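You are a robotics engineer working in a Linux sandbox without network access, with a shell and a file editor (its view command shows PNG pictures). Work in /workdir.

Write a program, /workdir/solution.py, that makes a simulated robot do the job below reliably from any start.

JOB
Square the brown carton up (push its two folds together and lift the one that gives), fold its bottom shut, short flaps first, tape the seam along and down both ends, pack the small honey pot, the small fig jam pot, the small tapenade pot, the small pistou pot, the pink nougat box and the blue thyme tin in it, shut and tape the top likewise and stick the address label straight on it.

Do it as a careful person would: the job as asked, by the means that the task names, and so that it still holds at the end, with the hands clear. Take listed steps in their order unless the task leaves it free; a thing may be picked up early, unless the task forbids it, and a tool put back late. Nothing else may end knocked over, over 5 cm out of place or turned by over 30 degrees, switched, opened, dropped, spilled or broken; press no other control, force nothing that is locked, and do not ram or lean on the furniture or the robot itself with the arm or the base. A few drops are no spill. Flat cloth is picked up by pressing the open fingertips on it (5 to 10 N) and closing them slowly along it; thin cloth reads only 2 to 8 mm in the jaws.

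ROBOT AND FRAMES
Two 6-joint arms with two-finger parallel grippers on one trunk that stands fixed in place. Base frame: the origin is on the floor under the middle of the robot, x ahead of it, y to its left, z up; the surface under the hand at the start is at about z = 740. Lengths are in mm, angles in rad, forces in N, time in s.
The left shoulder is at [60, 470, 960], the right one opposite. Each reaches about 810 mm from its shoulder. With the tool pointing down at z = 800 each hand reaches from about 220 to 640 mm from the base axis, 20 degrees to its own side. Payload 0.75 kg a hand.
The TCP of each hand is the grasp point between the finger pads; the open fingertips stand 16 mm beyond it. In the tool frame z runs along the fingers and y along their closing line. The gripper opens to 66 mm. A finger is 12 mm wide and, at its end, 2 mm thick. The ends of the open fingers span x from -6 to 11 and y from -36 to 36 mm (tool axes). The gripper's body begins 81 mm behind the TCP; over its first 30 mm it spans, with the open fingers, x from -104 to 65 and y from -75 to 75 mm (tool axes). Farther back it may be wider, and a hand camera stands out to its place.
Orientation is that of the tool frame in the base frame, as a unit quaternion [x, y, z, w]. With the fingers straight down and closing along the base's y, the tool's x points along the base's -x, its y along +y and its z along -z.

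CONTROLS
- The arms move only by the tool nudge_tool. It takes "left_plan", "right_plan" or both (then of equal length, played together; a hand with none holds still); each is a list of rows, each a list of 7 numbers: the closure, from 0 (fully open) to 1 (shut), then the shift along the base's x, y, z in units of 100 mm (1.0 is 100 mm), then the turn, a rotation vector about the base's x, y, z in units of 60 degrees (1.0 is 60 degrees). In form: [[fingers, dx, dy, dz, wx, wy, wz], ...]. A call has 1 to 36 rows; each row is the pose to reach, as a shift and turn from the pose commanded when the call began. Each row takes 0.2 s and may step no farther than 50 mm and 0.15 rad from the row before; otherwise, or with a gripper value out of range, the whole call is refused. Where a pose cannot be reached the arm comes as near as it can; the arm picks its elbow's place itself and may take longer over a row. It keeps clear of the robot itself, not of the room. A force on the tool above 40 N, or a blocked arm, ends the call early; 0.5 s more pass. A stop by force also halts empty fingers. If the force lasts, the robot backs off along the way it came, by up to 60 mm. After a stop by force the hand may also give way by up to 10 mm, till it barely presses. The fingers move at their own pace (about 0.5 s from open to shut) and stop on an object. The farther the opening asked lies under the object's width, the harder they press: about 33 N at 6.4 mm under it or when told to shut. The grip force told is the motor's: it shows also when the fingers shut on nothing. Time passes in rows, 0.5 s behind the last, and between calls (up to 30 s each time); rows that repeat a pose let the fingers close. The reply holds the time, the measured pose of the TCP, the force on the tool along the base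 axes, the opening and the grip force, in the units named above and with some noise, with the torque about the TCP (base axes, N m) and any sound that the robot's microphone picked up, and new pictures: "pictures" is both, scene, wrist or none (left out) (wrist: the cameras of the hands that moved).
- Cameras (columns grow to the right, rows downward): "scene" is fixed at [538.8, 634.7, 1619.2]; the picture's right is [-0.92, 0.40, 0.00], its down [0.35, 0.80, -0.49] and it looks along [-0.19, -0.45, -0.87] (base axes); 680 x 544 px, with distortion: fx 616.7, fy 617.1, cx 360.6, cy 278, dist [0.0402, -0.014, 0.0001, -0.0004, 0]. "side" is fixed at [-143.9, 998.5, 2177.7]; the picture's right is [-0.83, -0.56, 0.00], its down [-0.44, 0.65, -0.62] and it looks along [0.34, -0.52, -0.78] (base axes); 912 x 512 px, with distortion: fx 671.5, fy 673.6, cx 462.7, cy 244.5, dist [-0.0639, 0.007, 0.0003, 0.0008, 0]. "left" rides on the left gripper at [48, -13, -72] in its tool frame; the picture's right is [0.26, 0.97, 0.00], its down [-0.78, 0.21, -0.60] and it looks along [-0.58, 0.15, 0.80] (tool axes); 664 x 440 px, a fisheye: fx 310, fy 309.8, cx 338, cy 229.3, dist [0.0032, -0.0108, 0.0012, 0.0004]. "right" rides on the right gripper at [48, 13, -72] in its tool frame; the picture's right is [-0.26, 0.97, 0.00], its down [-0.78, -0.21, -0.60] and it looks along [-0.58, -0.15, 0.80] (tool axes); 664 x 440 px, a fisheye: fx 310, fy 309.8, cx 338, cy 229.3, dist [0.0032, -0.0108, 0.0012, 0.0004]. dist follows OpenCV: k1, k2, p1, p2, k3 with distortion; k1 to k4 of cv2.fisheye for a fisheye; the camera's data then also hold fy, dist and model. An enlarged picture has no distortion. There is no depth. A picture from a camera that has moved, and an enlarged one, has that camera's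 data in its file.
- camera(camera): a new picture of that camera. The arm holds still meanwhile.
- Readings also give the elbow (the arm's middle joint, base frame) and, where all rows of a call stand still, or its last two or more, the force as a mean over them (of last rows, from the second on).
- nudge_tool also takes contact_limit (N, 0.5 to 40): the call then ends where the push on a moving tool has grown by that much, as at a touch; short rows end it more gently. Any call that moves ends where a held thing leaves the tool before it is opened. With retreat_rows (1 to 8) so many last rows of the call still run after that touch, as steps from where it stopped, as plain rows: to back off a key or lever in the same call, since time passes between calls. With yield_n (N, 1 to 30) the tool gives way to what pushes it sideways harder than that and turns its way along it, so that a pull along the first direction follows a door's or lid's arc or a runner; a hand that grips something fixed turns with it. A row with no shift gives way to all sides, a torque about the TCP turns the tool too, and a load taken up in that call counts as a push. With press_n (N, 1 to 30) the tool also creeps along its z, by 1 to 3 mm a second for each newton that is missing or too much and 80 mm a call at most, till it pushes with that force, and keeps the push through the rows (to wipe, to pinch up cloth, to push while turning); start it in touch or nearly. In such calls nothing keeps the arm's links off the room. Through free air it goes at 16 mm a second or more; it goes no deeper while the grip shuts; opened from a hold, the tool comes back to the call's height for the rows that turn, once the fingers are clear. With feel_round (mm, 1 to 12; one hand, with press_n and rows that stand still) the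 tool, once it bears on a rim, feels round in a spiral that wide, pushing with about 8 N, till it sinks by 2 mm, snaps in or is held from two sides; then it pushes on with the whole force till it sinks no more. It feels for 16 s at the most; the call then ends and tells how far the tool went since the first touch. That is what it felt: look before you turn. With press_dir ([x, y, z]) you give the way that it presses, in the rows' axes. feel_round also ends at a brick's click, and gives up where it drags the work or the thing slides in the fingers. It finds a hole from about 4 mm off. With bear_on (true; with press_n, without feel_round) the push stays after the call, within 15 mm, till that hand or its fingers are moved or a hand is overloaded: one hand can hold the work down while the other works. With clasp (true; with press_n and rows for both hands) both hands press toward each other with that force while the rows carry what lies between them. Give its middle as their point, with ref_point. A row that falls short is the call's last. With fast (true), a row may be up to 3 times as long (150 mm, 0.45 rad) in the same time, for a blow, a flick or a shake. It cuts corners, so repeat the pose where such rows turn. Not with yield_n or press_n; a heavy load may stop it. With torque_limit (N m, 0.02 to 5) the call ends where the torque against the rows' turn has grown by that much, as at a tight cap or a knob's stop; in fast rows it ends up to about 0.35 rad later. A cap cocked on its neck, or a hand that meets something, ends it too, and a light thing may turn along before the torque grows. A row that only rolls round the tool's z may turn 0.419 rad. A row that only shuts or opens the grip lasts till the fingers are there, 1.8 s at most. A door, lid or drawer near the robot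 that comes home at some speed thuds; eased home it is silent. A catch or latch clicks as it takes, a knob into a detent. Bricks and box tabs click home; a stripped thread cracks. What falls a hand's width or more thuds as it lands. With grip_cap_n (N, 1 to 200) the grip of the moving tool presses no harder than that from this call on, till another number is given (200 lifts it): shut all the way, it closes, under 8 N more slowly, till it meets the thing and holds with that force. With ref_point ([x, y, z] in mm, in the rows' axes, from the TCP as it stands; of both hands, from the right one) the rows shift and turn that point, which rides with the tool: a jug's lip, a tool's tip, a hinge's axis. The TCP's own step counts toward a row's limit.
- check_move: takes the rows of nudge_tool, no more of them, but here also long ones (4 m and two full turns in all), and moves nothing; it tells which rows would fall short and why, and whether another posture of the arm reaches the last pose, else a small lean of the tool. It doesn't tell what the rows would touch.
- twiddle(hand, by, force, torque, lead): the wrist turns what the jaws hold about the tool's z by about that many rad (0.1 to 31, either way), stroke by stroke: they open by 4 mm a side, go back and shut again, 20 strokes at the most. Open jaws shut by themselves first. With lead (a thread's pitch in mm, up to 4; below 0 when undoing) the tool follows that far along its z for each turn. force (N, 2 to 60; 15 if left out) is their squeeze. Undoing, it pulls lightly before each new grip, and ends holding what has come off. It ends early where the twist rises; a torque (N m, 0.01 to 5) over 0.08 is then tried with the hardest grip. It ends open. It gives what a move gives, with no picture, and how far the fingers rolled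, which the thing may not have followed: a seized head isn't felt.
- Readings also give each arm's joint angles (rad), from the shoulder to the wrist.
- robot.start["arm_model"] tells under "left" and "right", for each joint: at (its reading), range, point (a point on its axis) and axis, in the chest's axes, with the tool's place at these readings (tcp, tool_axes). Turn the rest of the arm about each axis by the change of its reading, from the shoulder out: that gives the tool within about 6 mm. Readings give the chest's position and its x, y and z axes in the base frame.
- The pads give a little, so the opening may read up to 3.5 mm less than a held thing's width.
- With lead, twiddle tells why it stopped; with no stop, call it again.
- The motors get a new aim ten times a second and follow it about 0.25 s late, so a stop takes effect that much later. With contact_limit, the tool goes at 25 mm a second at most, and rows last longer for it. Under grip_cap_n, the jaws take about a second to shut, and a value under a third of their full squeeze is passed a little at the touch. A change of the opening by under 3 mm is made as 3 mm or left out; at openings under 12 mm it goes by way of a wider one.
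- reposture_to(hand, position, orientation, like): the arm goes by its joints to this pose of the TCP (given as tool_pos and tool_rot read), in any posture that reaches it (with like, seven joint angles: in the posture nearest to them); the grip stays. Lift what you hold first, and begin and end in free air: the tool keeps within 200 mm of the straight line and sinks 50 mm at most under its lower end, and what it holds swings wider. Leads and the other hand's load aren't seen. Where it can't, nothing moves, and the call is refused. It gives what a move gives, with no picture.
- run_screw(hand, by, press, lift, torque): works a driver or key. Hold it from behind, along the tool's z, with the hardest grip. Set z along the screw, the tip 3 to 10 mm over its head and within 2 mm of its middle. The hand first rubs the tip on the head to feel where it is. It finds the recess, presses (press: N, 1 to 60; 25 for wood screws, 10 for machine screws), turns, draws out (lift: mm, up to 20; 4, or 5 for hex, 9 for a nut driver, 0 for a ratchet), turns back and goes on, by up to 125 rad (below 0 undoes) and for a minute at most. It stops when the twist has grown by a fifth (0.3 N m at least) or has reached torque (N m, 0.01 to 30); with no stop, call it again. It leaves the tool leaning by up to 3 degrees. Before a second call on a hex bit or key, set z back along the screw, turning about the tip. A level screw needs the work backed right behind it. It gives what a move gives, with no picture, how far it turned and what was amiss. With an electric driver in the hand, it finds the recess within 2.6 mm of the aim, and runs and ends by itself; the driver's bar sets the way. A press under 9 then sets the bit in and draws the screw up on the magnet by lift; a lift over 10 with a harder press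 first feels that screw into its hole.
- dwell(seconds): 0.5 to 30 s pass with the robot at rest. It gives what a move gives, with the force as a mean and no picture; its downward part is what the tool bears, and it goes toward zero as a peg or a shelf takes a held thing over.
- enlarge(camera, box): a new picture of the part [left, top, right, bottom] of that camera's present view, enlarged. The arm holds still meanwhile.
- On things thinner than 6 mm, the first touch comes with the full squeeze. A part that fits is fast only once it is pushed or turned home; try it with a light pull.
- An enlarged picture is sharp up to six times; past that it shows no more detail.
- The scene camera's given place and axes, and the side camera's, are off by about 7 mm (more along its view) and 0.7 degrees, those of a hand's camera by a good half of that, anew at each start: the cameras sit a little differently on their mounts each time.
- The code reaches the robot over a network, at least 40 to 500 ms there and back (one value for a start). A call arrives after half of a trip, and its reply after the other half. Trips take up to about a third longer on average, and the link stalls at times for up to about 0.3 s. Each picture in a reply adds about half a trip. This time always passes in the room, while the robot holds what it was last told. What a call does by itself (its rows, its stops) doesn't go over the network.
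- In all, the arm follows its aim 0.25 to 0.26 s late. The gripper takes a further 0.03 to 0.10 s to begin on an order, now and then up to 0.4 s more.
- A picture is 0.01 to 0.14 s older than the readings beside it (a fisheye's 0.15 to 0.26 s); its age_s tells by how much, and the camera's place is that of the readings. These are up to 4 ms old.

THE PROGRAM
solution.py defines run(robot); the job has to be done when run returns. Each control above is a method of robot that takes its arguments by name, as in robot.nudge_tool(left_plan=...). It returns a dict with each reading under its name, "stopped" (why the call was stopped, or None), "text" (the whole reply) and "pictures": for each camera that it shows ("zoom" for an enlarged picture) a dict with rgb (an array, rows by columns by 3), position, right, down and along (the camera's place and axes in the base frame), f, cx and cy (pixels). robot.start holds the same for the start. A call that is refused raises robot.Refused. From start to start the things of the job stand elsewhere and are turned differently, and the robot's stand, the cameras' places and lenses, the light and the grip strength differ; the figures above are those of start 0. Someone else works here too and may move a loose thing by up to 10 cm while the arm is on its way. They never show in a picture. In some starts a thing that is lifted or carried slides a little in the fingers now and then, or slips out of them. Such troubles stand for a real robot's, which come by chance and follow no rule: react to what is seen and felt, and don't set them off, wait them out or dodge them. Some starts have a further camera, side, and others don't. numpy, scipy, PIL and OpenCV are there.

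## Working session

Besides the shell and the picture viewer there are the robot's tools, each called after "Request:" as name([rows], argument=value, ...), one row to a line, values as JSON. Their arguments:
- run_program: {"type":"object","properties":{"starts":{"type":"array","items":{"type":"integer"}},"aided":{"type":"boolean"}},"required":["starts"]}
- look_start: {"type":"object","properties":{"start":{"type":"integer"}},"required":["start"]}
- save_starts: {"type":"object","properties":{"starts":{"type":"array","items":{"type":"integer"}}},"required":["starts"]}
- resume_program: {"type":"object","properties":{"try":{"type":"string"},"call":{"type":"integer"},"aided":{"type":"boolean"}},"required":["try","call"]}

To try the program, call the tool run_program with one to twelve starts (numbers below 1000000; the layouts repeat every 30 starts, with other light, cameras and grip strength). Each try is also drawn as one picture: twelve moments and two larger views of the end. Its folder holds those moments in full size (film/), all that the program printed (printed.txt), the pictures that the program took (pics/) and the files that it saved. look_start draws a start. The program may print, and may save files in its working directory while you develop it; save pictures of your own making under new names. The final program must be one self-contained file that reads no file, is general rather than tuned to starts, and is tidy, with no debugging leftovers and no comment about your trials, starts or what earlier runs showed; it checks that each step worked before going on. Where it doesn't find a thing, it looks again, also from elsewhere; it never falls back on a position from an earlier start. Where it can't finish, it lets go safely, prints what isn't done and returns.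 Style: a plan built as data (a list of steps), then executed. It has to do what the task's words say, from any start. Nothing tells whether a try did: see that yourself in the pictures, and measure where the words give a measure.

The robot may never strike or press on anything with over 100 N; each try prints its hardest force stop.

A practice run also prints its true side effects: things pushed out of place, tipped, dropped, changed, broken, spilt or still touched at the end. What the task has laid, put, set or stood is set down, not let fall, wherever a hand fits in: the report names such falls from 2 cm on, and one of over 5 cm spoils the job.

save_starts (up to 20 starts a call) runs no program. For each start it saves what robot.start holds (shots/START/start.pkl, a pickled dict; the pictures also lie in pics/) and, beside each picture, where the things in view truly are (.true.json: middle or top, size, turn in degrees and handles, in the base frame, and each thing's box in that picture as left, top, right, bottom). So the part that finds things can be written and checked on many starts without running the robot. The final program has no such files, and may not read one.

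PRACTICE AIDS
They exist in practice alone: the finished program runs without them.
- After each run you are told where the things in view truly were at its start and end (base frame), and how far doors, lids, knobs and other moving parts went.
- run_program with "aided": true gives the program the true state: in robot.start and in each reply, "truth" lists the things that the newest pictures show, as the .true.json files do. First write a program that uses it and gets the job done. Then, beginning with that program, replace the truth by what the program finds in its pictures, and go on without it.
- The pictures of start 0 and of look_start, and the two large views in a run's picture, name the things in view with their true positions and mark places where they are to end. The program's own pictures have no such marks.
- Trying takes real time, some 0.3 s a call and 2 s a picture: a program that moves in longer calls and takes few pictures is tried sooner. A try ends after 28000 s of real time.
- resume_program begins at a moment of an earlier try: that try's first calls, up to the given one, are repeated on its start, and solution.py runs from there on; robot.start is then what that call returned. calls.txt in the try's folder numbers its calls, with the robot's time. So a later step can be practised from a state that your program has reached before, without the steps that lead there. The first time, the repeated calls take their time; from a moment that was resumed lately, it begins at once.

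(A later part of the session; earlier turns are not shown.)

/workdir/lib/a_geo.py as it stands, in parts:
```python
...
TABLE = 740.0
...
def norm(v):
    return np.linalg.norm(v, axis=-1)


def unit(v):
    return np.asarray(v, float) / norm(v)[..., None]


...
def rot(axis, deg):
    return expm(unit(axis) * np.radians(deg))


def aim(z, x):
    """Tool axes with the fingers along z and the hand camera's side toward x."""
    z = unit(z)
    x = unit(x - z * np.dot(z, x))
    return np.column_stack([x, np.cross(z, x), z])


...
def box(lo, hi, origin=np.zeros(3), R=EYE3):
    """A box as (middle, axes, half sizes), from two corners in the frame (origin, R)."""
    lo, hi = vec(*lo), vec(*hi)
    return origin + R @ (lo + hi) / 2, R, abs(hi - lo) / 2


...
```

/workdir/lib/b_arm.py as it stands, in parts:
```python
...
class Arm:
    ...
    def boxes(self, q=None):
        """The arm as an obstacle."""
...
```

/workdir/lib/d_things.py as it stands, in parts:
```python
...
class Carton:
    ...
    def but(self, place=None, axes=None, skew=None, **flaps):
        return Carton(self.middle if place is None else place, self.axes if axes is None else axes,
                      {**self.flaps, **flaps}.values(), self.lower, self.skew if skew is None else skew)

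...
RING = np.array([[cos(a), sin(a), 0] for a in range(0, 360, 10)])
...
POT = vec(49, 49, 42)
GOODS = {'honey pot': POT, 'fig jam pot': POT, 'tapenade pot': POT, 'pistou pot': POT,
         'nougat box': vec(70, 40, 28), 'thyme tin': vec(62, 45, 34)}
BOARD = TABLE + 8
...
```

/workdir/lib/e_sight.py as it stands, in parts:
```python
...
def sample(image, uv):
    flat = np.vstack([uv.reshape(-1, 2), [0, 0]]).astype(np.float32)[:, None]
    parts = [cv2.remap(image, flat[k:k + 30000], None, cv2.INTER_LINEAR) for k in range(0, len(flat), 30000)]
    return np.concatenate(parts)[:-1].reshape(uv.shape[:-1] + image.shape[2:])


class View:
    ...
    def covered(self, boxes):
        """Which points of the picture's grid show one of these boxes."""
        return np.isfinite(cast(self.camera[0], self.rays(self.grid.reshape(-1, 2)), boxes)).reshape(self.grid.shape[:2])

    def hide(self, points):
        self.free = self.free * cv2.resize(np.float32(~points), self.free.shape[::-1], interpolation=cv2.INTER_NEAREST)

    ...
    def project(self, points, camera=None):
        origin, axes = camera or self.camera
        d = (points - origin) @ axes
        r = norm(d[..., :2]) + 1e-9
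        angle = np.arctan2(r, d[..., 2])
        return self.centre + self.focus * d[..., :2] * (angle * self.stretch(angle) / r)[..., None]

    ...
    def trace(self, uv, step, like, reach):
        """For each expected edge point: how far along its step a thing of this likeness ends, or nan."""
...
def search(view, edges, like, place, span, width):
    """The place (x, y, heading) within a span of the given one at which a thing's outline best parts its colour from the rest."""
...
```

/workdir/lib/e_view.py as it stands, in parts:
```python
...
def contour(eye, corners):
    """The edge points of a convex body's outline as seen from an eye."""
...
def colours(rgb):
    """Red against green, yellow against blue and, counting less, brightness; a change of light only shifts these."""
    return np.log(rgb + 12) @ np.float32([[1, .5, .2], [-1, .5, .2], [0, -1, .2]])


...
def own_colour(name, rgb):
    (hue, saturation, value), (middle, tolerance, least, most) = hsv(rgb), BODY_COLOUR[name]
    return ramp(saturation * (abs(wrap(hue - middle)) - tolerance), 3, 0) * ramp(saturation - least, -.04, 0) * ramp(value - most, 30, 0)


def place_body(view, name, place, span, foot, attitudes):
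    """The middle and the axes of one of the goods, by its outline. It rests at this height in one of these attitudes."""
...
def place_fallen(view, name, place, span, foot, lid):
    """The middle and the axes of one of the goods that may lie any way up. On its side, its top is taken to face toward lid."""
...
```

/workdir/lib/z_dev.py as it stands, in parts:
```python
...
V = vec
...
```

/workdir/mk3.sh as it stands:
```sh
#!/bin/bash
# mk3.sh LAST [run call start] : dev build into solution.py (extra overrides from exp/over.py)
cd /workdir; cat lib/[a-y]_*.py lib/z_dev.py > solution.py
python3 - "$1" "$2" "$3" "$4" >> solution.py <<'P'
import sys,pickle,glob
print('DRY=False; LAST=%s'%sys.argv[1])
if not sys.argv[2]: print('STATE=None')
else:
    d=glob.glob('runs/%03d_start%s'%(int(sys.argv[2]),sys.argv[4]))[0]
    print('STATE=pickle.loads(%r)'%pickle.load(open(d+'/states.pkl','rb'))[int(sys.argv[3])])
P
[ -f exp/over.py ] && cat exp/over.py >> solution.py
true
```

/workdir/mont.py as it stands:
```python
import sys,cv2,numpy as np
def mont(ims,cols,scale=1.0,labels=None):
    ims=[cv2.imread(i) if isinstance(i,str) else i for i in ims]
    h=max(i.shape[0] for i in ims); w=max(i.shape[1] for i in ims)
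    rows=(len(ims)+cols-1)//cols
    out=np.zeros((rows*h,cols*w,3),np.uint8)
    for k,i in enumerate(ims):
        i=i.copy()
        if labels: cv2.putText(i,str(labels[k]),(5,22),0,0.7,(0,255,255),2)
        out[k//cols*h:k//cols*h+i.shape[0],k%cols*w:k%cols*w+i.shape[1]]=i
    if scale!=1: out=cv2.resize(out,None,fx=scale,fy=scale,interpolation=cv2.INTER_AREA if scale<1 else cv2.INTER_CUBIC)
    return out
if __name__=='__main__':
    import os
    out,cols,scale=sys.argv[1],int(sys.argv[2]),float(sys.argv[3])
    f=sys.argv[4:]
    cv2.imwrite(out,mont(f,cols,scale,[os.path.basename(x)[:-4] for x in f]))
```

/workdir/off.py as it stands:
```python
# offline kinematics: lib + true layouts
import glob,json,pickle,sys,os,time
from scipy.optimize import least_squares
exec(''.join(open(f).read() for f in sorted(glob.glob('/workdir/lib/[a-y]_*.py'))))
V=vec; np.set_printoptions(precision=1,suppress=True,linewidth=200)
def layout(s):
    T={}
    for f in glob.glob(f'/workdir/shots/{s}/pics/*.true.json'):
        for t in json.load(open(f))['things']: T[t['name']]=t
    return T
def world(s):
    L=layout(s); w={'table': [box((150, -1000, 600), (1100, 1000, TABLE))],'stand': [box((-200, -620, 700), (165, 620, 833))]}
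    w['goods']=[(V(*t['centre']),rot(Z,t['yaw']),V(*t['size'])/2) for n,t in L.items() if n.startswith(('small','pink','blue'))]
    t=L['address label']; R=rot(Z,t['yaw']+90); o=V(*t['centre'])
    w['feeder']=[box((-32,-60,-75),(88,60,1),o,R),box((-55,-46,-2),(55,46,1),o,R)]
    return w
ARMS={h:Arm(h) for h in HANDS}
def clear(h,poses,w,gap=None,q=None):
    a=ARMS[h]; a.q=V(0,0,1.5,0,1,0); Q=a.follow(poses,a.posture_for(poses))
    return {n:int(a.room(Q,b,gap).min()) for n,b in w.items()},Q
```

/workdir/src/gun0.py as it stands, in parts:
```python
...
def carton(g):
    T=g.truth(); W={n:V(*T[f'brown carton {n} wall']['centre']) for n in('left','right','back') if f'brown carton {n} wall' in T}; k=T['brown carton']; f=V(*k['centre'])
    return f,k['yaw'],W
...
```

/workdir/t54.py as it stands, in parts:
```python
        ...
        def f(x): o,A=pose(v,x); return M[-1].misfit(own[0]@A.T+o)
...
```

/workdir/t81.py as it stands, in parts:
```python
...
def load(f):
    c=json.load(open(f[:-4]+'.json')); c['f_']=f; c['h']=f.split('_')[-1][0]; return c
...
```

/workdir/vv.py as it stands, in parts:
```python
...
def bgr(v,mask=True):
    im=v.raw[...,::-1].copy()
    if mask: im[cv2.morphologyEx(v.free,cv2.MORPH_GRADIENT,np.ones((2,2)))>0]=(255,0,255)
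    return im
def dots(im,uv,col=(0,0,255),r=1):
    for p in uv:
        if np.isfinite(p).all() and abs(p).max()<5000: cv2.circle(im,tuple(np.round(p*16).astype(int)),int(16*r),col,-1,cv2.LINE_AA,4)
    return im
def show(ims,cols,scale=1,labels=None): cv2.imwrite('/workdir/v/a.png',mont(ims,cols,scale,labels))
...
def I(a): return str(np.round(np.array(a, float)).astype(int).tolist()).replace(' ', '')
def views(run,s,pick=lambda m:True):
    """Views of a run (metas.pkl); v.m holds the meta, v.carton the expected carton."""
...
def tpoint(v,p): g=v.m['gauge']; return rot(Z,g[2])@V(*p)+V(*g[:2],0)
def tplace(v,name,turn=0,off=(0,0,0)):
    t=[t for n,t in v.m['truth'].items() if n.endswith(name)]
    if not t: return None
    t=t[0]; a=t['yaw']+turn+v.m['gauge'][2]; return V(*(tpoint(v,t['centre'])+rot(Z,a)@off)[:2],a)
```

Request:
resume_program(try="092_start5029", call=284, aided=true)

```text
start 5029: the program ran to its end; ended at 817 s after 155 calls; force stops 0; side effects: pc honey was dropped, not set down; pc fig was dropped, not set down; pc nougat was dropped, not set down; pc pistou was dropped, not set down; pc tapenade was dropped, not set down; picture: runs/103_start5029/film.png
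truly, at the start (base frame, mm): brown carton middle [421.0, 94.0, 742.0], turned -81.0 degrees; small honey pot middle [502.0, 315.0, 769.0], turned 172.0 degrees; brown carton inside top [382.0, 88.0, 838.0], turned -81.0 degrees; small fig jam pot middle [415.0, 326.0, 769.0], turned 172.0 degrees; small tapenade pot middle [513.0, 396.0, 769.0], turned 172.0 degrees; small pistou pot middle [426.0, 408.0, 769.0], turned 172.0 degrees; pink nougat box middle [524.0, 477.0, 762.0], turned 172.0 degrees; blue thyme tin middle [437.0, 489.0, 765.0], turned 172.0 degrees; address label middle [498.0, -314.0, 815.0], turned -90.0 degrees; brown carton left bottom flap middle [331.0, 91.0, 749.0], turned to 0.0 degrees (shut 90.0, open 0.0); brown carton front bottom flap middle [329.0, 80.0, 742.0], turned to 0.0 degrees (shut 90.0, open 0.0); brown carton back bottom flap middle [358.0, -108.0, 752.0], turned to 0.0 degrees (shut 90.0, open 0.0); brown carton left wall middle [420.0, 104.0, 749.0], turned to 2.0 degrees (shut 90.0, open 0.0); brown carton right bottom flap middle [363.0, -117.0, 745.0], turned to -0.0 degrees (shut 90.0, open 0.0); brown carton back wall middle [450.0, -93.0, 752.0], turned to 178.0 degrees (shut 90.0, open 0.0); brown carton right wall middle [452.0, -104.0, 745.0], turned to 2.0 degrees (shut 90.0, open 0.0)
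truly, at the end (base frame, mm): brown carton middle [397.0, 171.0, 787.0], turned 0.0 degrees; small honey pot middle [529.0, 185.0, 764.0], turned -120.0 degrees; brown carton inside top [397.0, 75.0, 748.0], turned 0.0 degrees; small fig jam pot middle [413.0, 240.0, 761.0], turned -177.0 degrees; small tapenade pot middle [478.0, 200.0, 764.0], turned -81.0 degrees; small pistou pot middle [296.0, 551.0, 761.0], turned 109.0 degrees; pink nougat box middle [478.0, 361.0, 762.0], turned -160.0 degrees; blue thyme tin middle [402.0, 366.0, 765.0], turned 144.0 degrees; address label middle [498.0, -314.0, 815.0], turned -90.0 degrees; preserves board middle [469.0, 402.0, 744.0], turned 172.0 degrees; brown carton front top flap middle [397.0, 170.0, 881.0], turned to 1.2 degrees (shut 90.0, open 0.0); brown carton back top flap middle [401.0, -22.0, 881.0], turned to 0.1 degrees (shut 90.0, open 0.0); brown carton left top flap middle [292.0, 75.0, 877.0], turned to 0.0 degrees (shut 90.0, open 0.0); brown carton front bottom flap middle [397.0, 123.0, 742.0], turned to 90.1 degrees (shut 90.0, open 0.0); brown carton left wall middle [292.0, 75.0, 787.0], turned to 88.7 degrees (shut 90.0, open 0.0); brown carton back wall middle [401.0, -22.0, 787.0], turned to 91.3 degrees (shut 90.0, open 0.0)
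truly, parts that move: brown carton left bottom flap turns from 90 (shut) to 0 (open) degrees: 0 at the start, 0 to 124.6 on the way, 89.9 at the end; brown carton front bottom flap turns from 90 (shut) to 0 (open) degrees: 0 at the start, -1.7 to 90.4 on the way, 90.1 at the end; brown carton back bottom flap turns from 90 (shut) to 0 (open) degrees: 0 at the start, 0 to 90.3 on the way, 90.1 at the end; brown carton left wall turns from 90 (shut) to 0 (open) degrees: 2 at the start, 2 to 135 on the way, 88.7 at the end; brown carton right bottom flap turns from 90 (shut) to 0 (open) degrees: -0 at the start, -0 to 123.8 on the way, 89.9 at the end; brown carton back wall turns from 90 (shut) to 0 (open) degrees: 178 at the start, 45 to 178 on the way, 91.3 at the end; brown carton right wall turns from 90 (shut) to 0 (open) degrees: 2 at the start, 2 to 135 on the way, 88.7 at the end; brown carton back top flap turns from 90 (shut) to 0 (open) degrees: 0 at the start, -0.8 to 0.2 on the way, 0.1 at the end
15#284 honey pot dropped at [494,243,977]
{'centre': [503.0, 225.0, 765.0], 'size': [49.0, 49.0, 42.0], 'yaw': 168.0, 'tilt': 90, 'foot_top_z': [730.0, 799.0]}
16#309 fig jam pot dropped at [438,215,975]
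{'centre': [434.0, 253.0, 761.0], 'size': [49.0, 49.0, 42.0], 'yaw': 172.0, 'tilt': 0, 'foot_top_z': [740.0, 782.0]}
17#334 tapenade pot dropped at [463,212,979]
{'centre': [478.0, 200.0, 764.0], 'size': [49.0, 49.0, 42.0], 'yaw': -81.0, 'tilt': 90, 'foot_top_z': [731.0, 798.0]}
18#359 pistou pot dropped at [417,237,979]
{'centre': [296.0, 551.0, 761.0], 'size': [49.0, 49.0, 42.0], 'yaw': 109.0, 'tilt': 0, 'foot_top_z': [740.0, 782.0]}
19#384 (nougat box unseen #387) nougat box dropped at [471,312,924]
{'centre': [478.0, 361.0, 762.0], 'size': [40.0, 70.0, 28.0], 'yaw': -160.0, 'tilt': 0, 'foot_top_z': [748.0, 776.0]}
20#413 thyme tin dropped at [407,344,941]
{'centre': [402.0, 366.0, 765.0], 'size': [45.0, 62.0, 34.0], 'yaw': 144.0, 'tilt': 0, 'foot_top_z': [748.0, 782.0]}
[end] #439 817s
```

```bash
cd /workdir; ./mk3.sh 20 92 279 5032; ls runs | tail -3
```

```text
101_start8037
102_start6016
103_start5029
```

Request:
resume_program(try="092_start5032", call=279, aided=true)

```text
start 5032: the program ran to its end; ended at 752 s after 152 calls; force stops 0; side effects: pc thyme was dropped, not set down; pc fig was dropped, not set down; pc honey was dropped, not set down; pc nougat was dropped, not set down; pc pistou was dropped, not set down; pc tapenade was dropped, not set down; picture: runs/104_start5032/film.png
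truly, at the start (base frame, mm): brown carton middle [451.0, 119.0, 742.0], turned -99.0 degrees; small honey pot middle [547.0, 390.0, 769.0], turned -134.0 degrees; brown carton inside top [412.0, 125.0, 838.0], turned -99.0 degrees; small fig jam pot middle [486.0, 327.0, 769.0], turned -134.0 degrees; small tapenade pot middle [488.0, 447.0, 769.0], turned -134.0 degrees; small pistou pot middle [427.0, 384.0, 769.0], turned -134.0 degrees; pink nougat box middle [428.0, 504.0, 762.0], turned -134.0 degrees; blue thyme tin middle [367.0, 440.0, 765.0], turned -134.0 degrees; address label middle [518.0, -257.0, 815.0], turned -91.0 degrees; brown carton back bottom flap middle [328.0, -54.0, 752.0], turned to 0.0 degrees (shut 90.0, open 0.0); brown carton left bottom flap middle [364.0, 143.0, 749.0], turned to 0.0 degrees (shut 90.0, open 0.0); brown carton front bottom flap middle [359.0, 134.0, 742.0], turned to 0.0 degrees (shut 90.0, open 0.0); brown carton back wall middle [421.0, -69.0, 752.0], turned to 178.0 degrees (shut 90.0, open 0.0); brown carton left wall middle [453.0, 129.0, 749.0], turned to 2.0 degrees (shut 90.0, open 0.0); preserves board middle [457.0, 415.0, 744.0], turned -134.0 degrees; brown carton back top flap middle [514.0, -84.0, 752.0], turned to 0.0 degrees (shut 90.0, open 0.0)
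truly, at the end (base frame, mm): brown carton middle [393.0, 165.0, 787.0], turned 2.0 degrees; small honey pot middle [531.0, 242.0, 761.0], turned -176.0 degrees; brown carton inside top [397.0, 68.0, 748.0], turned 2.0 degrees; small fig jam pot middle [475.0, 232.0, 761.0], turned -159.0 degrees; small tapenade pot middle [350.0, 194.0, 765.0], turned -9.0 degrees; small pistou pot middle [424.0, 254.0, 764.0], turned -178.0 degrees; pink nougat box middle [384.0, 323.0, 754.0], turned -130.0 degrees; blue thyme tin middle [309.0, 269.0, 762.0], turned -161.0 degrees; address label middle [518.0, -257.0, 815.0], turned -91.0 degrees; brown carton front top flap middle [393.0, 163.0, 881.0], turned to 1.3 degrees (shut 90.0, open 0.0); brown carton left top flap middle [293.0, 64.0, 877.0], turned to 0.0 degrees (shut 90.0, open 0.0); brown carton back top flap middle [407.0, -29.0, 881.0], turned to 0.1 degrees (shut 90.0, open 0.0); brown carton left wall middle [293.0, 64.0, 787.0], turned to 88.0 degrees (shut 90.0, open 0.0); brown carton front bottom flap middle [395.0, 116.0, 742.0], turned to 90.2 degrees (shut 90.0, open 0.0); brown carton left bottom flap middle [342.0, 67.0, 746.0], turned to 89.9 degrees (shut 90.0, open 0.0); preserves board middle [457.0, 415.0, 744.0], turned -134.0 degrees
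truly, parts that move: brown carton back bottom flap turns from 90 (shut) to 0 (open) degrees: 0 at the start, -0.1 to 90.3 on the way, 90.1 at the end; brown carton left bottom flap turns from 90 (shut) to 0 (open) degrees: 0 at the start, 0 to 123.9 on the way, 89.9 at the end; brown carton front bottom flap turns from 90 (shut) to 0 (open) degrees: 0 at the start, -2.3 to 90.4 on the way, 90.2 at the end; brown carton back wall turns from 90 (shut) to 0 (open) degrees: 178 at the start, 45 to 178 on the way, 92 at the end; brown carton left wall turns from 90 (shut) to 0 (open) degrees: 2 at the start, 2 to 135 on the way, 88 at the end; brown carton back top flap turns from 90 (shut) to 0 (open) degrees: 0 at the start, -1.4 to 0.5 on the way, 0.1 at the end; brown carton front top flap turns from 90 (shut) to 0 (open) degrees: 0 at the start, 0 to 4.6 on the way, 1.3 at the end; brown carton left top flap turns from 90 (shut) to 0 (open) degrees: 0 at the start, 0 to 0 on the way, 0 at the end
15#279 honey pot dropped at [505,232,979]
{'centre': [531.0, 242.0, 761.0], 'size': [49.0, 49.0, 42.0], 'yaw': -176.0, 'tilt': 0, 'foot_top_z': [740.0, 782.0]}
16#304 fig jam pot dropped at [474,214,974]
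{'centre': [474.0, 237.0, 761.0], 'size': [49.0, 49.0, 42.0], 'yaw': -164.0, 'tilt': 0, 'foot_top_z': [740.0, 782.0]}
17#329 tapenade pot dropped at [452,254,979]
{'centre': [343.0, 210.0, 765.0], 'size': [49.0, 49.0, 42.0], 'yaw': -40.0, 'tilt': 90, 'foot_top_z': [740.0, 789.0]}
18#354 pistou pot dropped at [414,222,980]
{'centre': [380.0, 270.0, 765.0], 'size': [49.0, 49.0, 42.0], 'yaw': -133.0, 'tilt': 90, 'foot_top_z': [730.0, 799.0]}
19#379 nougat box dropped at [398,270,963]
{'centre': [384.0, 323.0, 754.0], 'size': [40.0, 70.0, 28.0], 'yaw': -130.0, 'tilt': 0, 'foot_top_z': [740.0, 768.0]}
20#405 thyme tin dropped at [368,265,969]
{'centre': [309.0, 269.0, 762.0], 'size': [45.0, 62.0, 34.0], 'yaw': -161.0, 'tilt': 90, 'foot_top_z': [740.0, 785.0]}
[end] #431 752s
```

```bash
cd /workdir && ./mk3.sh 20 92 267 5036
```

```text
(no output)
```

Request:
resume_program(try="092_start5036", call=267, aided=true)

```text
start 5036: the program ran to its end; ended at 757 s after 152 calls; force stops 0; side effects: pc honey was dropped, not set down; pc fig was dropped, not set down; pc thyme was dropped, not set down; pc pistou was dropped, not set down; pc nougat was dropped, not set down; pc tapenade was dropped, not set down; picture: runs/105_start5036/film.png
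truly, at the start (base frame, mm): brown carton middle [391.0, 127.0, 742.0], turned -91.0 degrees; small honey pot middle [511.0, 495.0, 769.0], turned -41.0 degrees; brown carton inside top [351.0, 128.0, 838.0], turned -91.0 degrees; small fig jam pot middle [577.0, 437.0, 769.0], turned -41.0 degrees; small tapenade pot middle [457.0, 433.0, 769.0], turned -41.0 degrees; small pistou pot middle [523.0, 375.0, 769.0], turned -41.0 degrees; pink nougat box middle [403.0, 371.0, 762.0], turned -41.0 degrees; blue thyme tin middle [470.0, 313.0, 765.0], turned -41.0 degrees; address label middle [487.0, -255.0, 815.0], turned -88.0 degrees; brown carton back bottom flap middle [294.0, -61.0, 752.0], turned to 0.0 degrees (shut 90.0, open 0.0); brown carton left bottom flap middle [301.0, 139.0, 749.0], turned to 0.0 degrees (shut 90.0, open 0.0); brown carton front bottom flap middle [297.0, 129.0, 742.0], turned to 0.0 degrees (shut 90.0, open 0.0); brown carton back wall middle [388.0, -63.0, 752.0], turned to 178.0 degrees (shut 90.0, open 0.0); brown carton left wall middle [391.0, 137.0, 749.0], turned to 2.0 degrees (shut 90.0, open 0.0); brown carton back top flap middle [482.0, -64.0, 752.0], turned to 0.0 degrees (shut 90.0, open 0.0); brown carton left top flap middle [481.0, 136.0, 749.0], turned to 0.0 degrees (shut 90.0, open 0.0)
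truly, at the end (base frame, mm): 
truly, parts that move: brown carton back bottom flap turns from 90 (shut) to 0 (open) degrees: 0 at the start, 0 to 90.3 on the way, 90.1 at the end; brown carton left bottom flap turns from 90 (shut) to 0 (open) degrees: 0 at the start, 0 to 124.7 on the way, 89.9 at the end; brown carton front bottom flap turns from 90 (shut) to 0 (open) degrees: 0 at the start, -2.2 to 90.3 on the way, 90.1 at the end; brown carton back wall turns from 90 (shut) to 0 (open) degrees: 178 at the start, 45 to 178 on the way, 92 at the end; brown carton left wall turns from 90 (shut) to 0 (open) degrees: 2 at the start, 2 to 135 on the way, 88 at the end; brown carton back top flap turns from 90 (shut) to 0 (open) degrees: 0 at the start, -1.2 to 0.8 on the way, 0.5 at the end; brown carton left top flap turns from 90 (shut) to 0 (open) degrees: 0 at the start, 0 to 0 on the way, 0 at the end; brown carton front top flap turns from 90 (shut) to 0 (open) degrees: 0 at the start, 0 to 7.4 on the way, 1.2 at the end
15#267 honey pot dropped at [487,289,964]
{'centre': [470.0, 390.0, 773.0], 'size': [49.0, 49.0, 42.0], 'yaw': 19.0, 'tilt': 90, 'foot_top_z': [738.0, 807.0]}
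16#292 fig jam pot dropped at [504,234,974]
{'centre': [536.0, 238.0, 761.0], 'size': [49.0, 49.0, 42.0], 'yaw': -44.0, 'tilt': 0, 'foot_top_z': [740.0, 782.0]}
17#317 tapenade pot dropped at [437,269,979]
{'centre': [459.0, 435.0, 769.0], 'size': [49.0, 49.0, 42.0], 'yaw': -41.0, 'tilt': 0, 'foot_top_z': [748.0, 790.0]}
18#342 pistou pot dropped at [454,217,979]
{'centre': [524.0, 375.0, 769.0], 'size': [49.0, 49.0, 42.0], 'yaw': -42.0, 'tilt': 0, 'foot_top_z': [748.0, 790.0]}
19#367 nougat box dropped at [384,225,963]
{'centre': [400.0, 373.0, 762.0], 'size': [40.0, 70.0, 28.0], 'yaw': -36.0, 'tilt': 0, 'foot_top_z': [748.0, 776.0]}
20#393 thyme tin dropped at [411,202,967]
{'centre': [470.0, 313.0, 765.0], 'size': [45.0, 62.0, 34.0], 'yaw': -41.0, 'tilt': 0, 'foot_top_z': [748.0, 782.0]}
[end] #419 756s
```

```bash
cd /workdir; cat > t108.py <<'E'
from vv import *
for run,s in((102,6016),(103,5029),(104,5032),(105,5036)):
    T=pickle.load(open('runs/%03d_start%d/trace.pkl'%(run,s),'rb')); print(run)
    for name in GOODS:
        last=None;o=[]
        for t in T:
            c=[c for n,c in t['truth'].items() if n.endswith(name)]
            if c and (last is None or norm(V(*c[0]['centre'])-last)>6):
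                last=V(*c[0]['centre']); o.append(f"#{t['n']}:{t['t']:.0f}s{I(last)}t{c[0].get('tilt')}")
        print(' ',name[:5],' '.join(o[-5:]))
E
python3 t108.py
```

```text
102
  honey #285:543s[375,471,769]t0 #295:559s[379,310,773]t90 #345:627s[349,421,773]t90 #346:630s[339,438,773]t90
  fig j #285:543s[461,449,769]t0 #320:592s[543,395,766]t87 #321:594s[540,404,765]t90
  tapen #285:543s[355,391,769]t0 #345:627s[316,137,764]t90
  pisto #285:543s[440,369,769]t0 #345:627s[445,375,769]t0
  nouga #285:543s[335,312,762]t0 #295:559s[329,313,762]t0 #394:692s[331,287,762]t0
  thyme #285:543s[420,290,765]t0 #295:559s[448,265,765]t0 #422:727s[445,259,765]t1
103
  honey #285:580s[502,315,769]t0 #295:599s[495,219,767]t101 #296:602s[503,225,765]t90 #345:678s[528,185,764]t90
  fig j #285:580s[415,326,769]t0 #320:638s[434,253,761]t0 #345:678s[414,252,761]t0 #370:716s[413,240,761]t0
  tapen #285:580s[513,396,769]t0 #345:678s[475,219,765]t90 #346:681s[478,200,764]t90
  pisto #285:580s[426,408,769]t0 #370:716s[326,541,767]t18 #371:718s[296,551,761]t0
  nouga #285:580s[524,477,762]t0 #399:762s[478,361,762]t0
  thyme #285:580s[437,489,765]t0 #425:799s[402,366,765]t0
104
  honey #280:538s[547,390,769]t0 #290:556s[531,242,761]t0
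  fig j #280:538s[486,327,769]t0 #315:592s[474,237,761]t0
  tapen #280:538s[488,447,769]t0 #340:628s[351,205,765]t90 #341:631s[343,210,765]t90 #417:735s[348,194,765]t90
  pisto #280:538s[427,384,769]t0 #365:665s[382,271,766]t85 #391:701s[416,253,765]t90 #392:704s[424,254,764]t90
  nouga #280:538s[428,504,762]t0 #391:701s[384,323,754]t0
  thyme #280:538s[367,440,765]t0 #417:735s[309,269,762]t90
105
  honey #268:536s[511,495,769]t0 #278:554s[470,390,773]t90
  fig j #268:536s[577,437,769]t0 #303:592s[536,238,761]t0
  tapen #268:536s[457,433,769]t0
  pisto #268:536s[523,375,769]t0
  nouga #268:536s[403,371,762]t0
  thyme #268:536s[470,313,765]t0
```

View /workdir/runs/105_start5036/film.png

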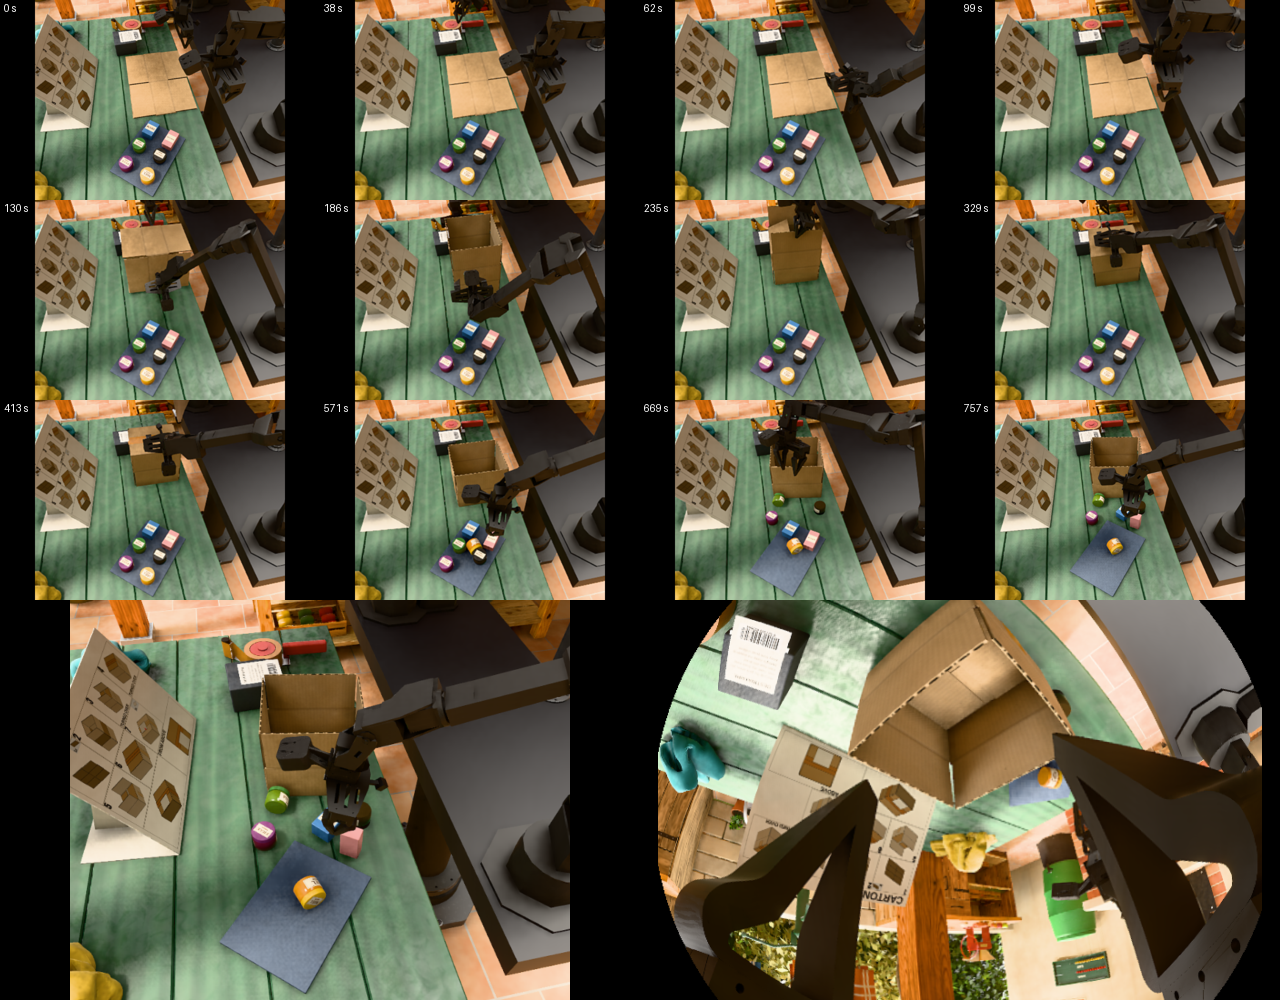

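```bash
cd /workdir && cat > t107.py <<'E'
# t107.py RUN S : place_fallen on views tagged 'fallen'
from vv import *
ims=[];L=[]
def prepared(run,s):
  for v in views(run,s,lambda m:m['tag']=='fallen'):
    name=v.m['asked'][0][1]; t=[t for n,t in v.m['truth'].items() if n.endswith(name)]
    if not t: continue
    t=t[0]; p=tpoint(v,t['centre']); far=norm(p-v.camera[0])>330
    c=tplace(v,'brown carton inside'); c2=tplace(v,'brown carton'); boxes=[]
    if c2 is not None: boxes=v.carton.but(c2[:2]-(rot(Z,c2[2])@Y*96.7)[:2],rot(Z,c2[2])).boxes()
    v.hide(v.covered(boxes or v.carton.boxes()))
    foot=BOARD if p[2]-(24.5 if 'pot' in name and 45<t['tilt']<135 else 22.5 if t['tilt']>45 else GOODS[name][2]/2)>744 else TABLE
    yield v,name,t,p,far,foot
if __name__=='__main__':
 for k in range(1,len(sys.argv),2):
  for v,name,t,p,far,foot in prepared(int(sys.argv[k]),int(sys.argv[k+1])):
    t0=time.time(); f=place_fallen(v,name,V(430,360) if far else p[:2]+(8,-6),280 if far else 30,BOARD if far else foot,Z)
    print(v.n,name[:5],'far' if far else 'near',I(p),t['yaw'],t['tilt'],'->',None if f is None else (I(f[0]-p),np.round(f[1][:,2],2)),'%.1fs'%(time.time()-t0))
    im=bgr(v)
    if f is not None:
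        size=GOODS[name]; rim = RING[::3] * size / 2 if size is POT else np.array([(x, y, 0) for x in (-.5, .5) for y in (-.5, .5)]) * size
        dots(im,v.project(contour(v.camera[0],np.vstack([rim-size*Z/2,rim+size*Z/2])@f[1].T+f[0])[0]),r=.4)
    w=int(310*55/norm(p-v.camera[0]))
    ims.append(cv2.resize(cv2.getRectSubPix(im,(2*w,2*w),tuple(v.project(p))),(240,240),interpolation=cv2.INTER_CUBIC)); L.append(f'{name[:5]}#{v.n}')
 show(ims,6,1,L)
E
export OMP_NUM_THREADS=1; python3 t107.py 103 5029 104 5032 | cut -c1-100
```

```text
Traceback (most recent call last):
  File "/workdir/t107.py", line 16, in <module>
    for v,name,t,p,far,foot in prepared(int(sys.argv[k]),int(sys.argv[k+1])):
                               ~~~~~~~~^^^^^^^^^^^^^^^^^^^^^^^^^^^^^^^^^^^^^
  File "/workdir/t107.py", line 9, in prepared
    c=tplace(v,'brown carton inside'); c2=tplace(v,'brown carton'); boxes=[]
  File "/workdir/vv.py", line 38, in tplace
    t=t[0]; a=t['yaw']+turn+v.m['gauge'][2]; return V(*(tpoint(v,t['centre'])+rot(Z,a)@off)[:2],a)
                                                                 ~^^^^^^^^^^
KeyError: 'centre'
```

View /workdir/v/a.png

```text
The path /workdir/v/a.png does not exist. Please provide a valid path.
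```

```bash
cd /workdir && sed -i "s/c=tplace(v,'brown carton inside'); //" t107.py; export OMP_NUM_THREADS=1; python3 t107.py 103 5029 104 5032 | cut -c1-100
```

```text
303 honey far [505,225,765] 168.0 90 -> None 1.1s
306 honey near [505,225,765] 168.0 90 -> ('[-1,-1,-1]', array([0.2, 1. , 0. ])) 1.0s
309 honey near [505,225,765] 168.0 90 -> ('[-1,0,-1]', array([0.2, 1. , 0. ])) 1.1s
328 fig j far [436,253,761] 172.0 0 -> ('[-3,1,8]', array([0., 0., 1.])) 1.3s
331 fig j near [436,253,761] 172.0 0 -> ('[-1,-1,0]', array([0., 0., 1.])) 1.3s
334 fig j near [436,253,761] 172.0 0 -> ('[-2,-1,0]', array([0., 0., 1.])) 1.4s
353 tapen far [480,200,764] -81.0 90 -> None 1.1s
356 tapen near [480,200,764] -81.0 90 -> None 1.1s
359 tapen near [480,200,764] -81.0 90 -> None 1.1s
378 pisto far [300,552,761] 109.0 0 -> None 1.1s
381 pisto near [300,552,761] 109.0 0 -> None 1.1s
384 pisto near [300,552,761] 109.0 0 -> ('[-2,-3,0]', array([0., 0., 1.])) 1.4s
407 nouga far [481,361,762] -160.0 0 -> ('[-1,-1,0]', array([0., 0., 1.])) 3.1s
410 nouga near [481,361,762] -160.0 0 -> ('[-2,-1,0]', array([0., 0., 1.])) 3.1s
413 nouga near [481,361,762] -160.0 0 -> ('[-2,0,0]', array([0., 0., 1.])) 4.1s
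433 thyme far [405,366,765] 144.0 0 -> None 2.9s
436 thyme near [405,366,765] 144.0 0 -> ('[-1,-2,0]', array([0., 0., 1.])) 3.1s
439 thyme near [405,366,765] 144.0 0 -> None 3.0s
298 honey far [530,244,761] -176.0 0 -> ('[-7,3,8]', array([0., 0., 1.])) 1.5s
301 honey near [530,244,761] -176.0 0 -> ('[0,0,0]', array([0., 0., 1.])) 1.4s
304 honey near [530,244,761] -176.0 0 -> ('[-1,0,0]', array([0., 0., 1.])) 1.4s
323 fig j far [473,239,761] -164.0 0 -> ('[-3,-8,12]', array([1. , 0.2, 0. ])) 1.1s
326 fig j near [473,239,761] -164.0 0 -> ('[0,0,0]', array([0., 0., 1.])) 1.4s
329 fig j near [473,239,761] -164.0 0 -> ('[-1,0,0]', array([0., 0., 1.])) 1.4s
348 tapen far [342,212,765] -40.0 90 -> None 1.1s
351 tapen near [342,212,765] -40.0 90 -> ('[0,0,0]', array([0.7, 0.8, 0. ])) 1.1s
354 tapen near [342,212,765] -40.0 90 -> None 1.1s
373 pisto far [379,272,765] -133.0 90 -> ('[-1,0,8]', array([0.6, 0.8, 0. ])) 1.1s
376 pisto near [379,272,765] -133.0 90 -> ('[-1,0,0]', array([-0.8,  0.7,  0. ])) 1.1s
379 pisto near [379,272,765] -133.0 90 -> ('[-1,0,0]', array([-0.7,  0.7,  0. ])) 1.1s
399 nouga far [383,325,754] -130.0 0 -> ('[1,-2,8]', array([0., 0., 1.])) 3.2s
402 nouga near [383,325,754] -130.0 0 -> ('[-1,-1,0]', array([0., 0., 1.])) 2.9s
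405 nouga near [383,325,754] -130.0 0 -> ('[-1,-1,0]', array([0., 0., 1.])) 2.9s
425 thyme far [308,271,762] -161.0 90 -> None 2.6s
428 thyme near [308,271,762] -161.0 90 -> ('[0,0,0]', array([1. , 0.2, 0. ])) 2.6s
431 thyme near [308,271,762] -161.0 90 -> ('[0,0,0]', array([1. , 0.2, 0. ])) 2.6s
```

View /workdir/v/a.png

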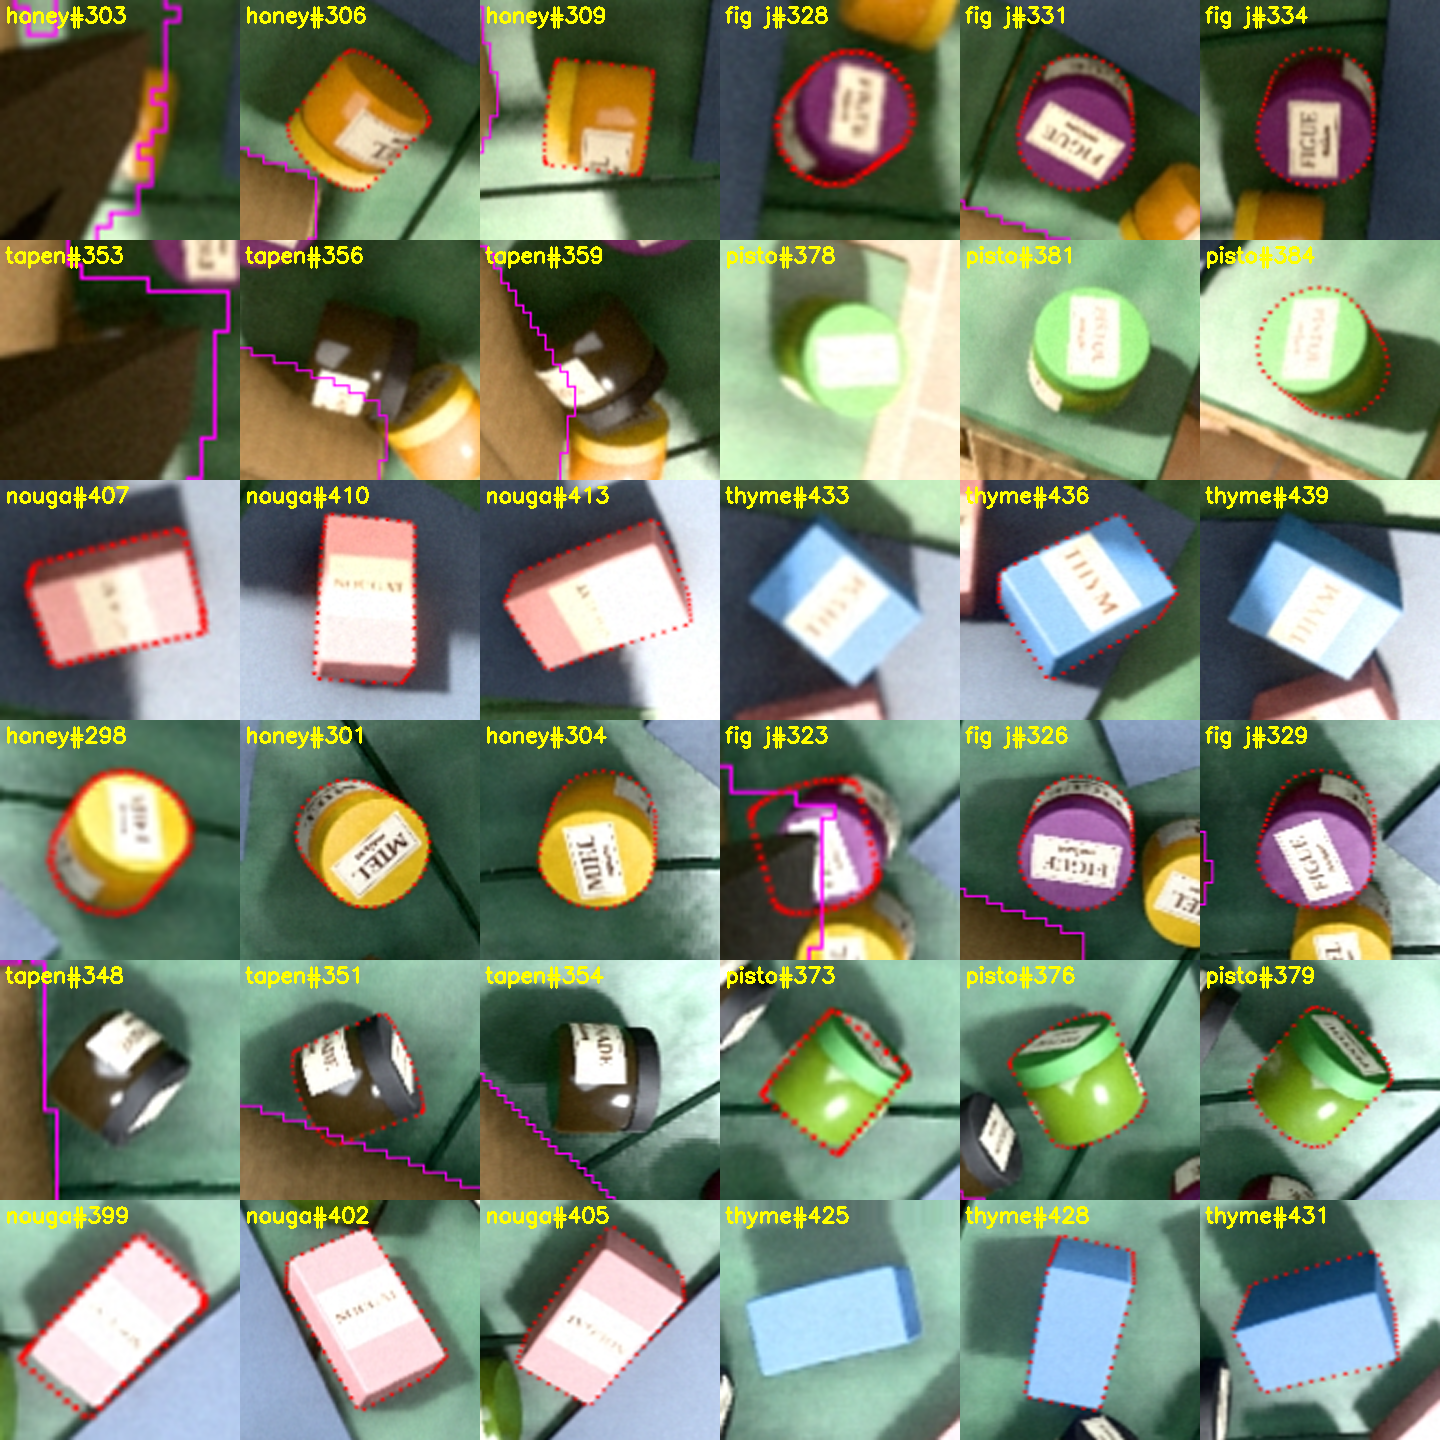

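```bash
cd /workdir && cat > t109.py <<'E'
from t107 import *
# rough search by colour; lid cue
for run,s in((102,6016),(103,5029),(104,5032),(105,5036)):
  o=[]
  for v,name,t,p,far,foot in prepared(run,s):
    if far:
        rough=V(430,360,0); ball=24*RING[::3]@aim(v.camera[0]-rough-BOARD*Z,X+Y).T+(BOARD+20)*Z
        v.hide(v.covered([box((-200,-620,700),(165,620,833))]))
        r=search(v,contour(v.camera[0]-rough,ball),lambda rgb:own_colour(name,rgb),rough,(280,280,0),10)
        o.append(f"{name[:3]} {I((r-p)[:2])} free{sample(v.free,v.project(p+20*RING)).mean():.1f}"+(f' at{I(r[:2])}' if norm((r-p)[:2])>20 else ''))
    elif 'pot' in name and t['tilt']>45:
        f=place_body(v,name,p[:2]+(8,-6),30,foot,[rot(Y,90)])
        if f is None: continue
        m,A=f; w=unit(v.camera[0]-m-A[:,2]*((v.camera[0]-m)@A[:,2]))
        arc=np.array([rot(A[:,2],a)@w*23.5 for a in range(-50,51,10)])
        c=[np.median(colours(sample(v.rgb,v.project(m+arc+z*A[:,2]))),0) for z in(17,-17)]
        print(run,v.n,name[:5],np.round(A[:2,2],1),np.round((c[0]-c[1])*100))
  print(run,' | '.join(o))
E
export OMP_NUM_THREADS=1; python3 t109.py
```

```text
102 306 honey [-0.8  0.6] [ -0. -26.   5.]
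102 309 honey [-0.8  0.5] [ -0. -13.   3.]
102 331 fig j [1.  0.2] [-28. -30.  35.]
102 356 tapen [-0.5  0.8] [ -28. -112.   46.]
102 361 tapen [-0.6  0.8] [-25. -97.  43.]
102 hon [6,-2] free1.0 | fig [-16,-6] free1.0 | tap [207,262] free0.8 at[514,402] | pis [-54,-138] free1.0 at[381,241] | nou [192,112] free1.0 at[514,402] | thy [-34,96] free1.0 at[402,360]
103 306 honey [0.2 1. ] [ 18. -10. -11.]
103 309 honey [0.2 1. ] [ 18.  25. -14.]
103 hon [2,170] free0.2 at[507,395] | fig [-6,-5] free1.0 | tap [62,349] free0.0 at[542,549] | pis [-31,4] free1.0 at[269,556] | nou [-16,20] free1.0 at[465,381] | thy [-10,-27] free1.0 at[395,339]
104 351 tapen [0.7 0.8] [-26. -89.  40.]
104 376 pisto [-0.8  0.7] [-20. -81.  21.]
104 379 pisto [-0.7  0.7] [-21. -79.  34.]
104 hon [-2,-3] free1.0 | fig [-1,2] free0.7 | tap [-3,-6] free1.0 | pis [2,-3] free1.0 | nou [-23,14] free1.0 at[360,339] | thy [-11,19] free1.0 at[297,290]
105 289 honey [-0.4  0.9] [-4. 30. -3.]
105 292 honey [-0.3  0.9] [-9. 73. -9.]
105 hon [-66,-20] free1.0 at[402,374] | fig [0,-2] free1.0
```

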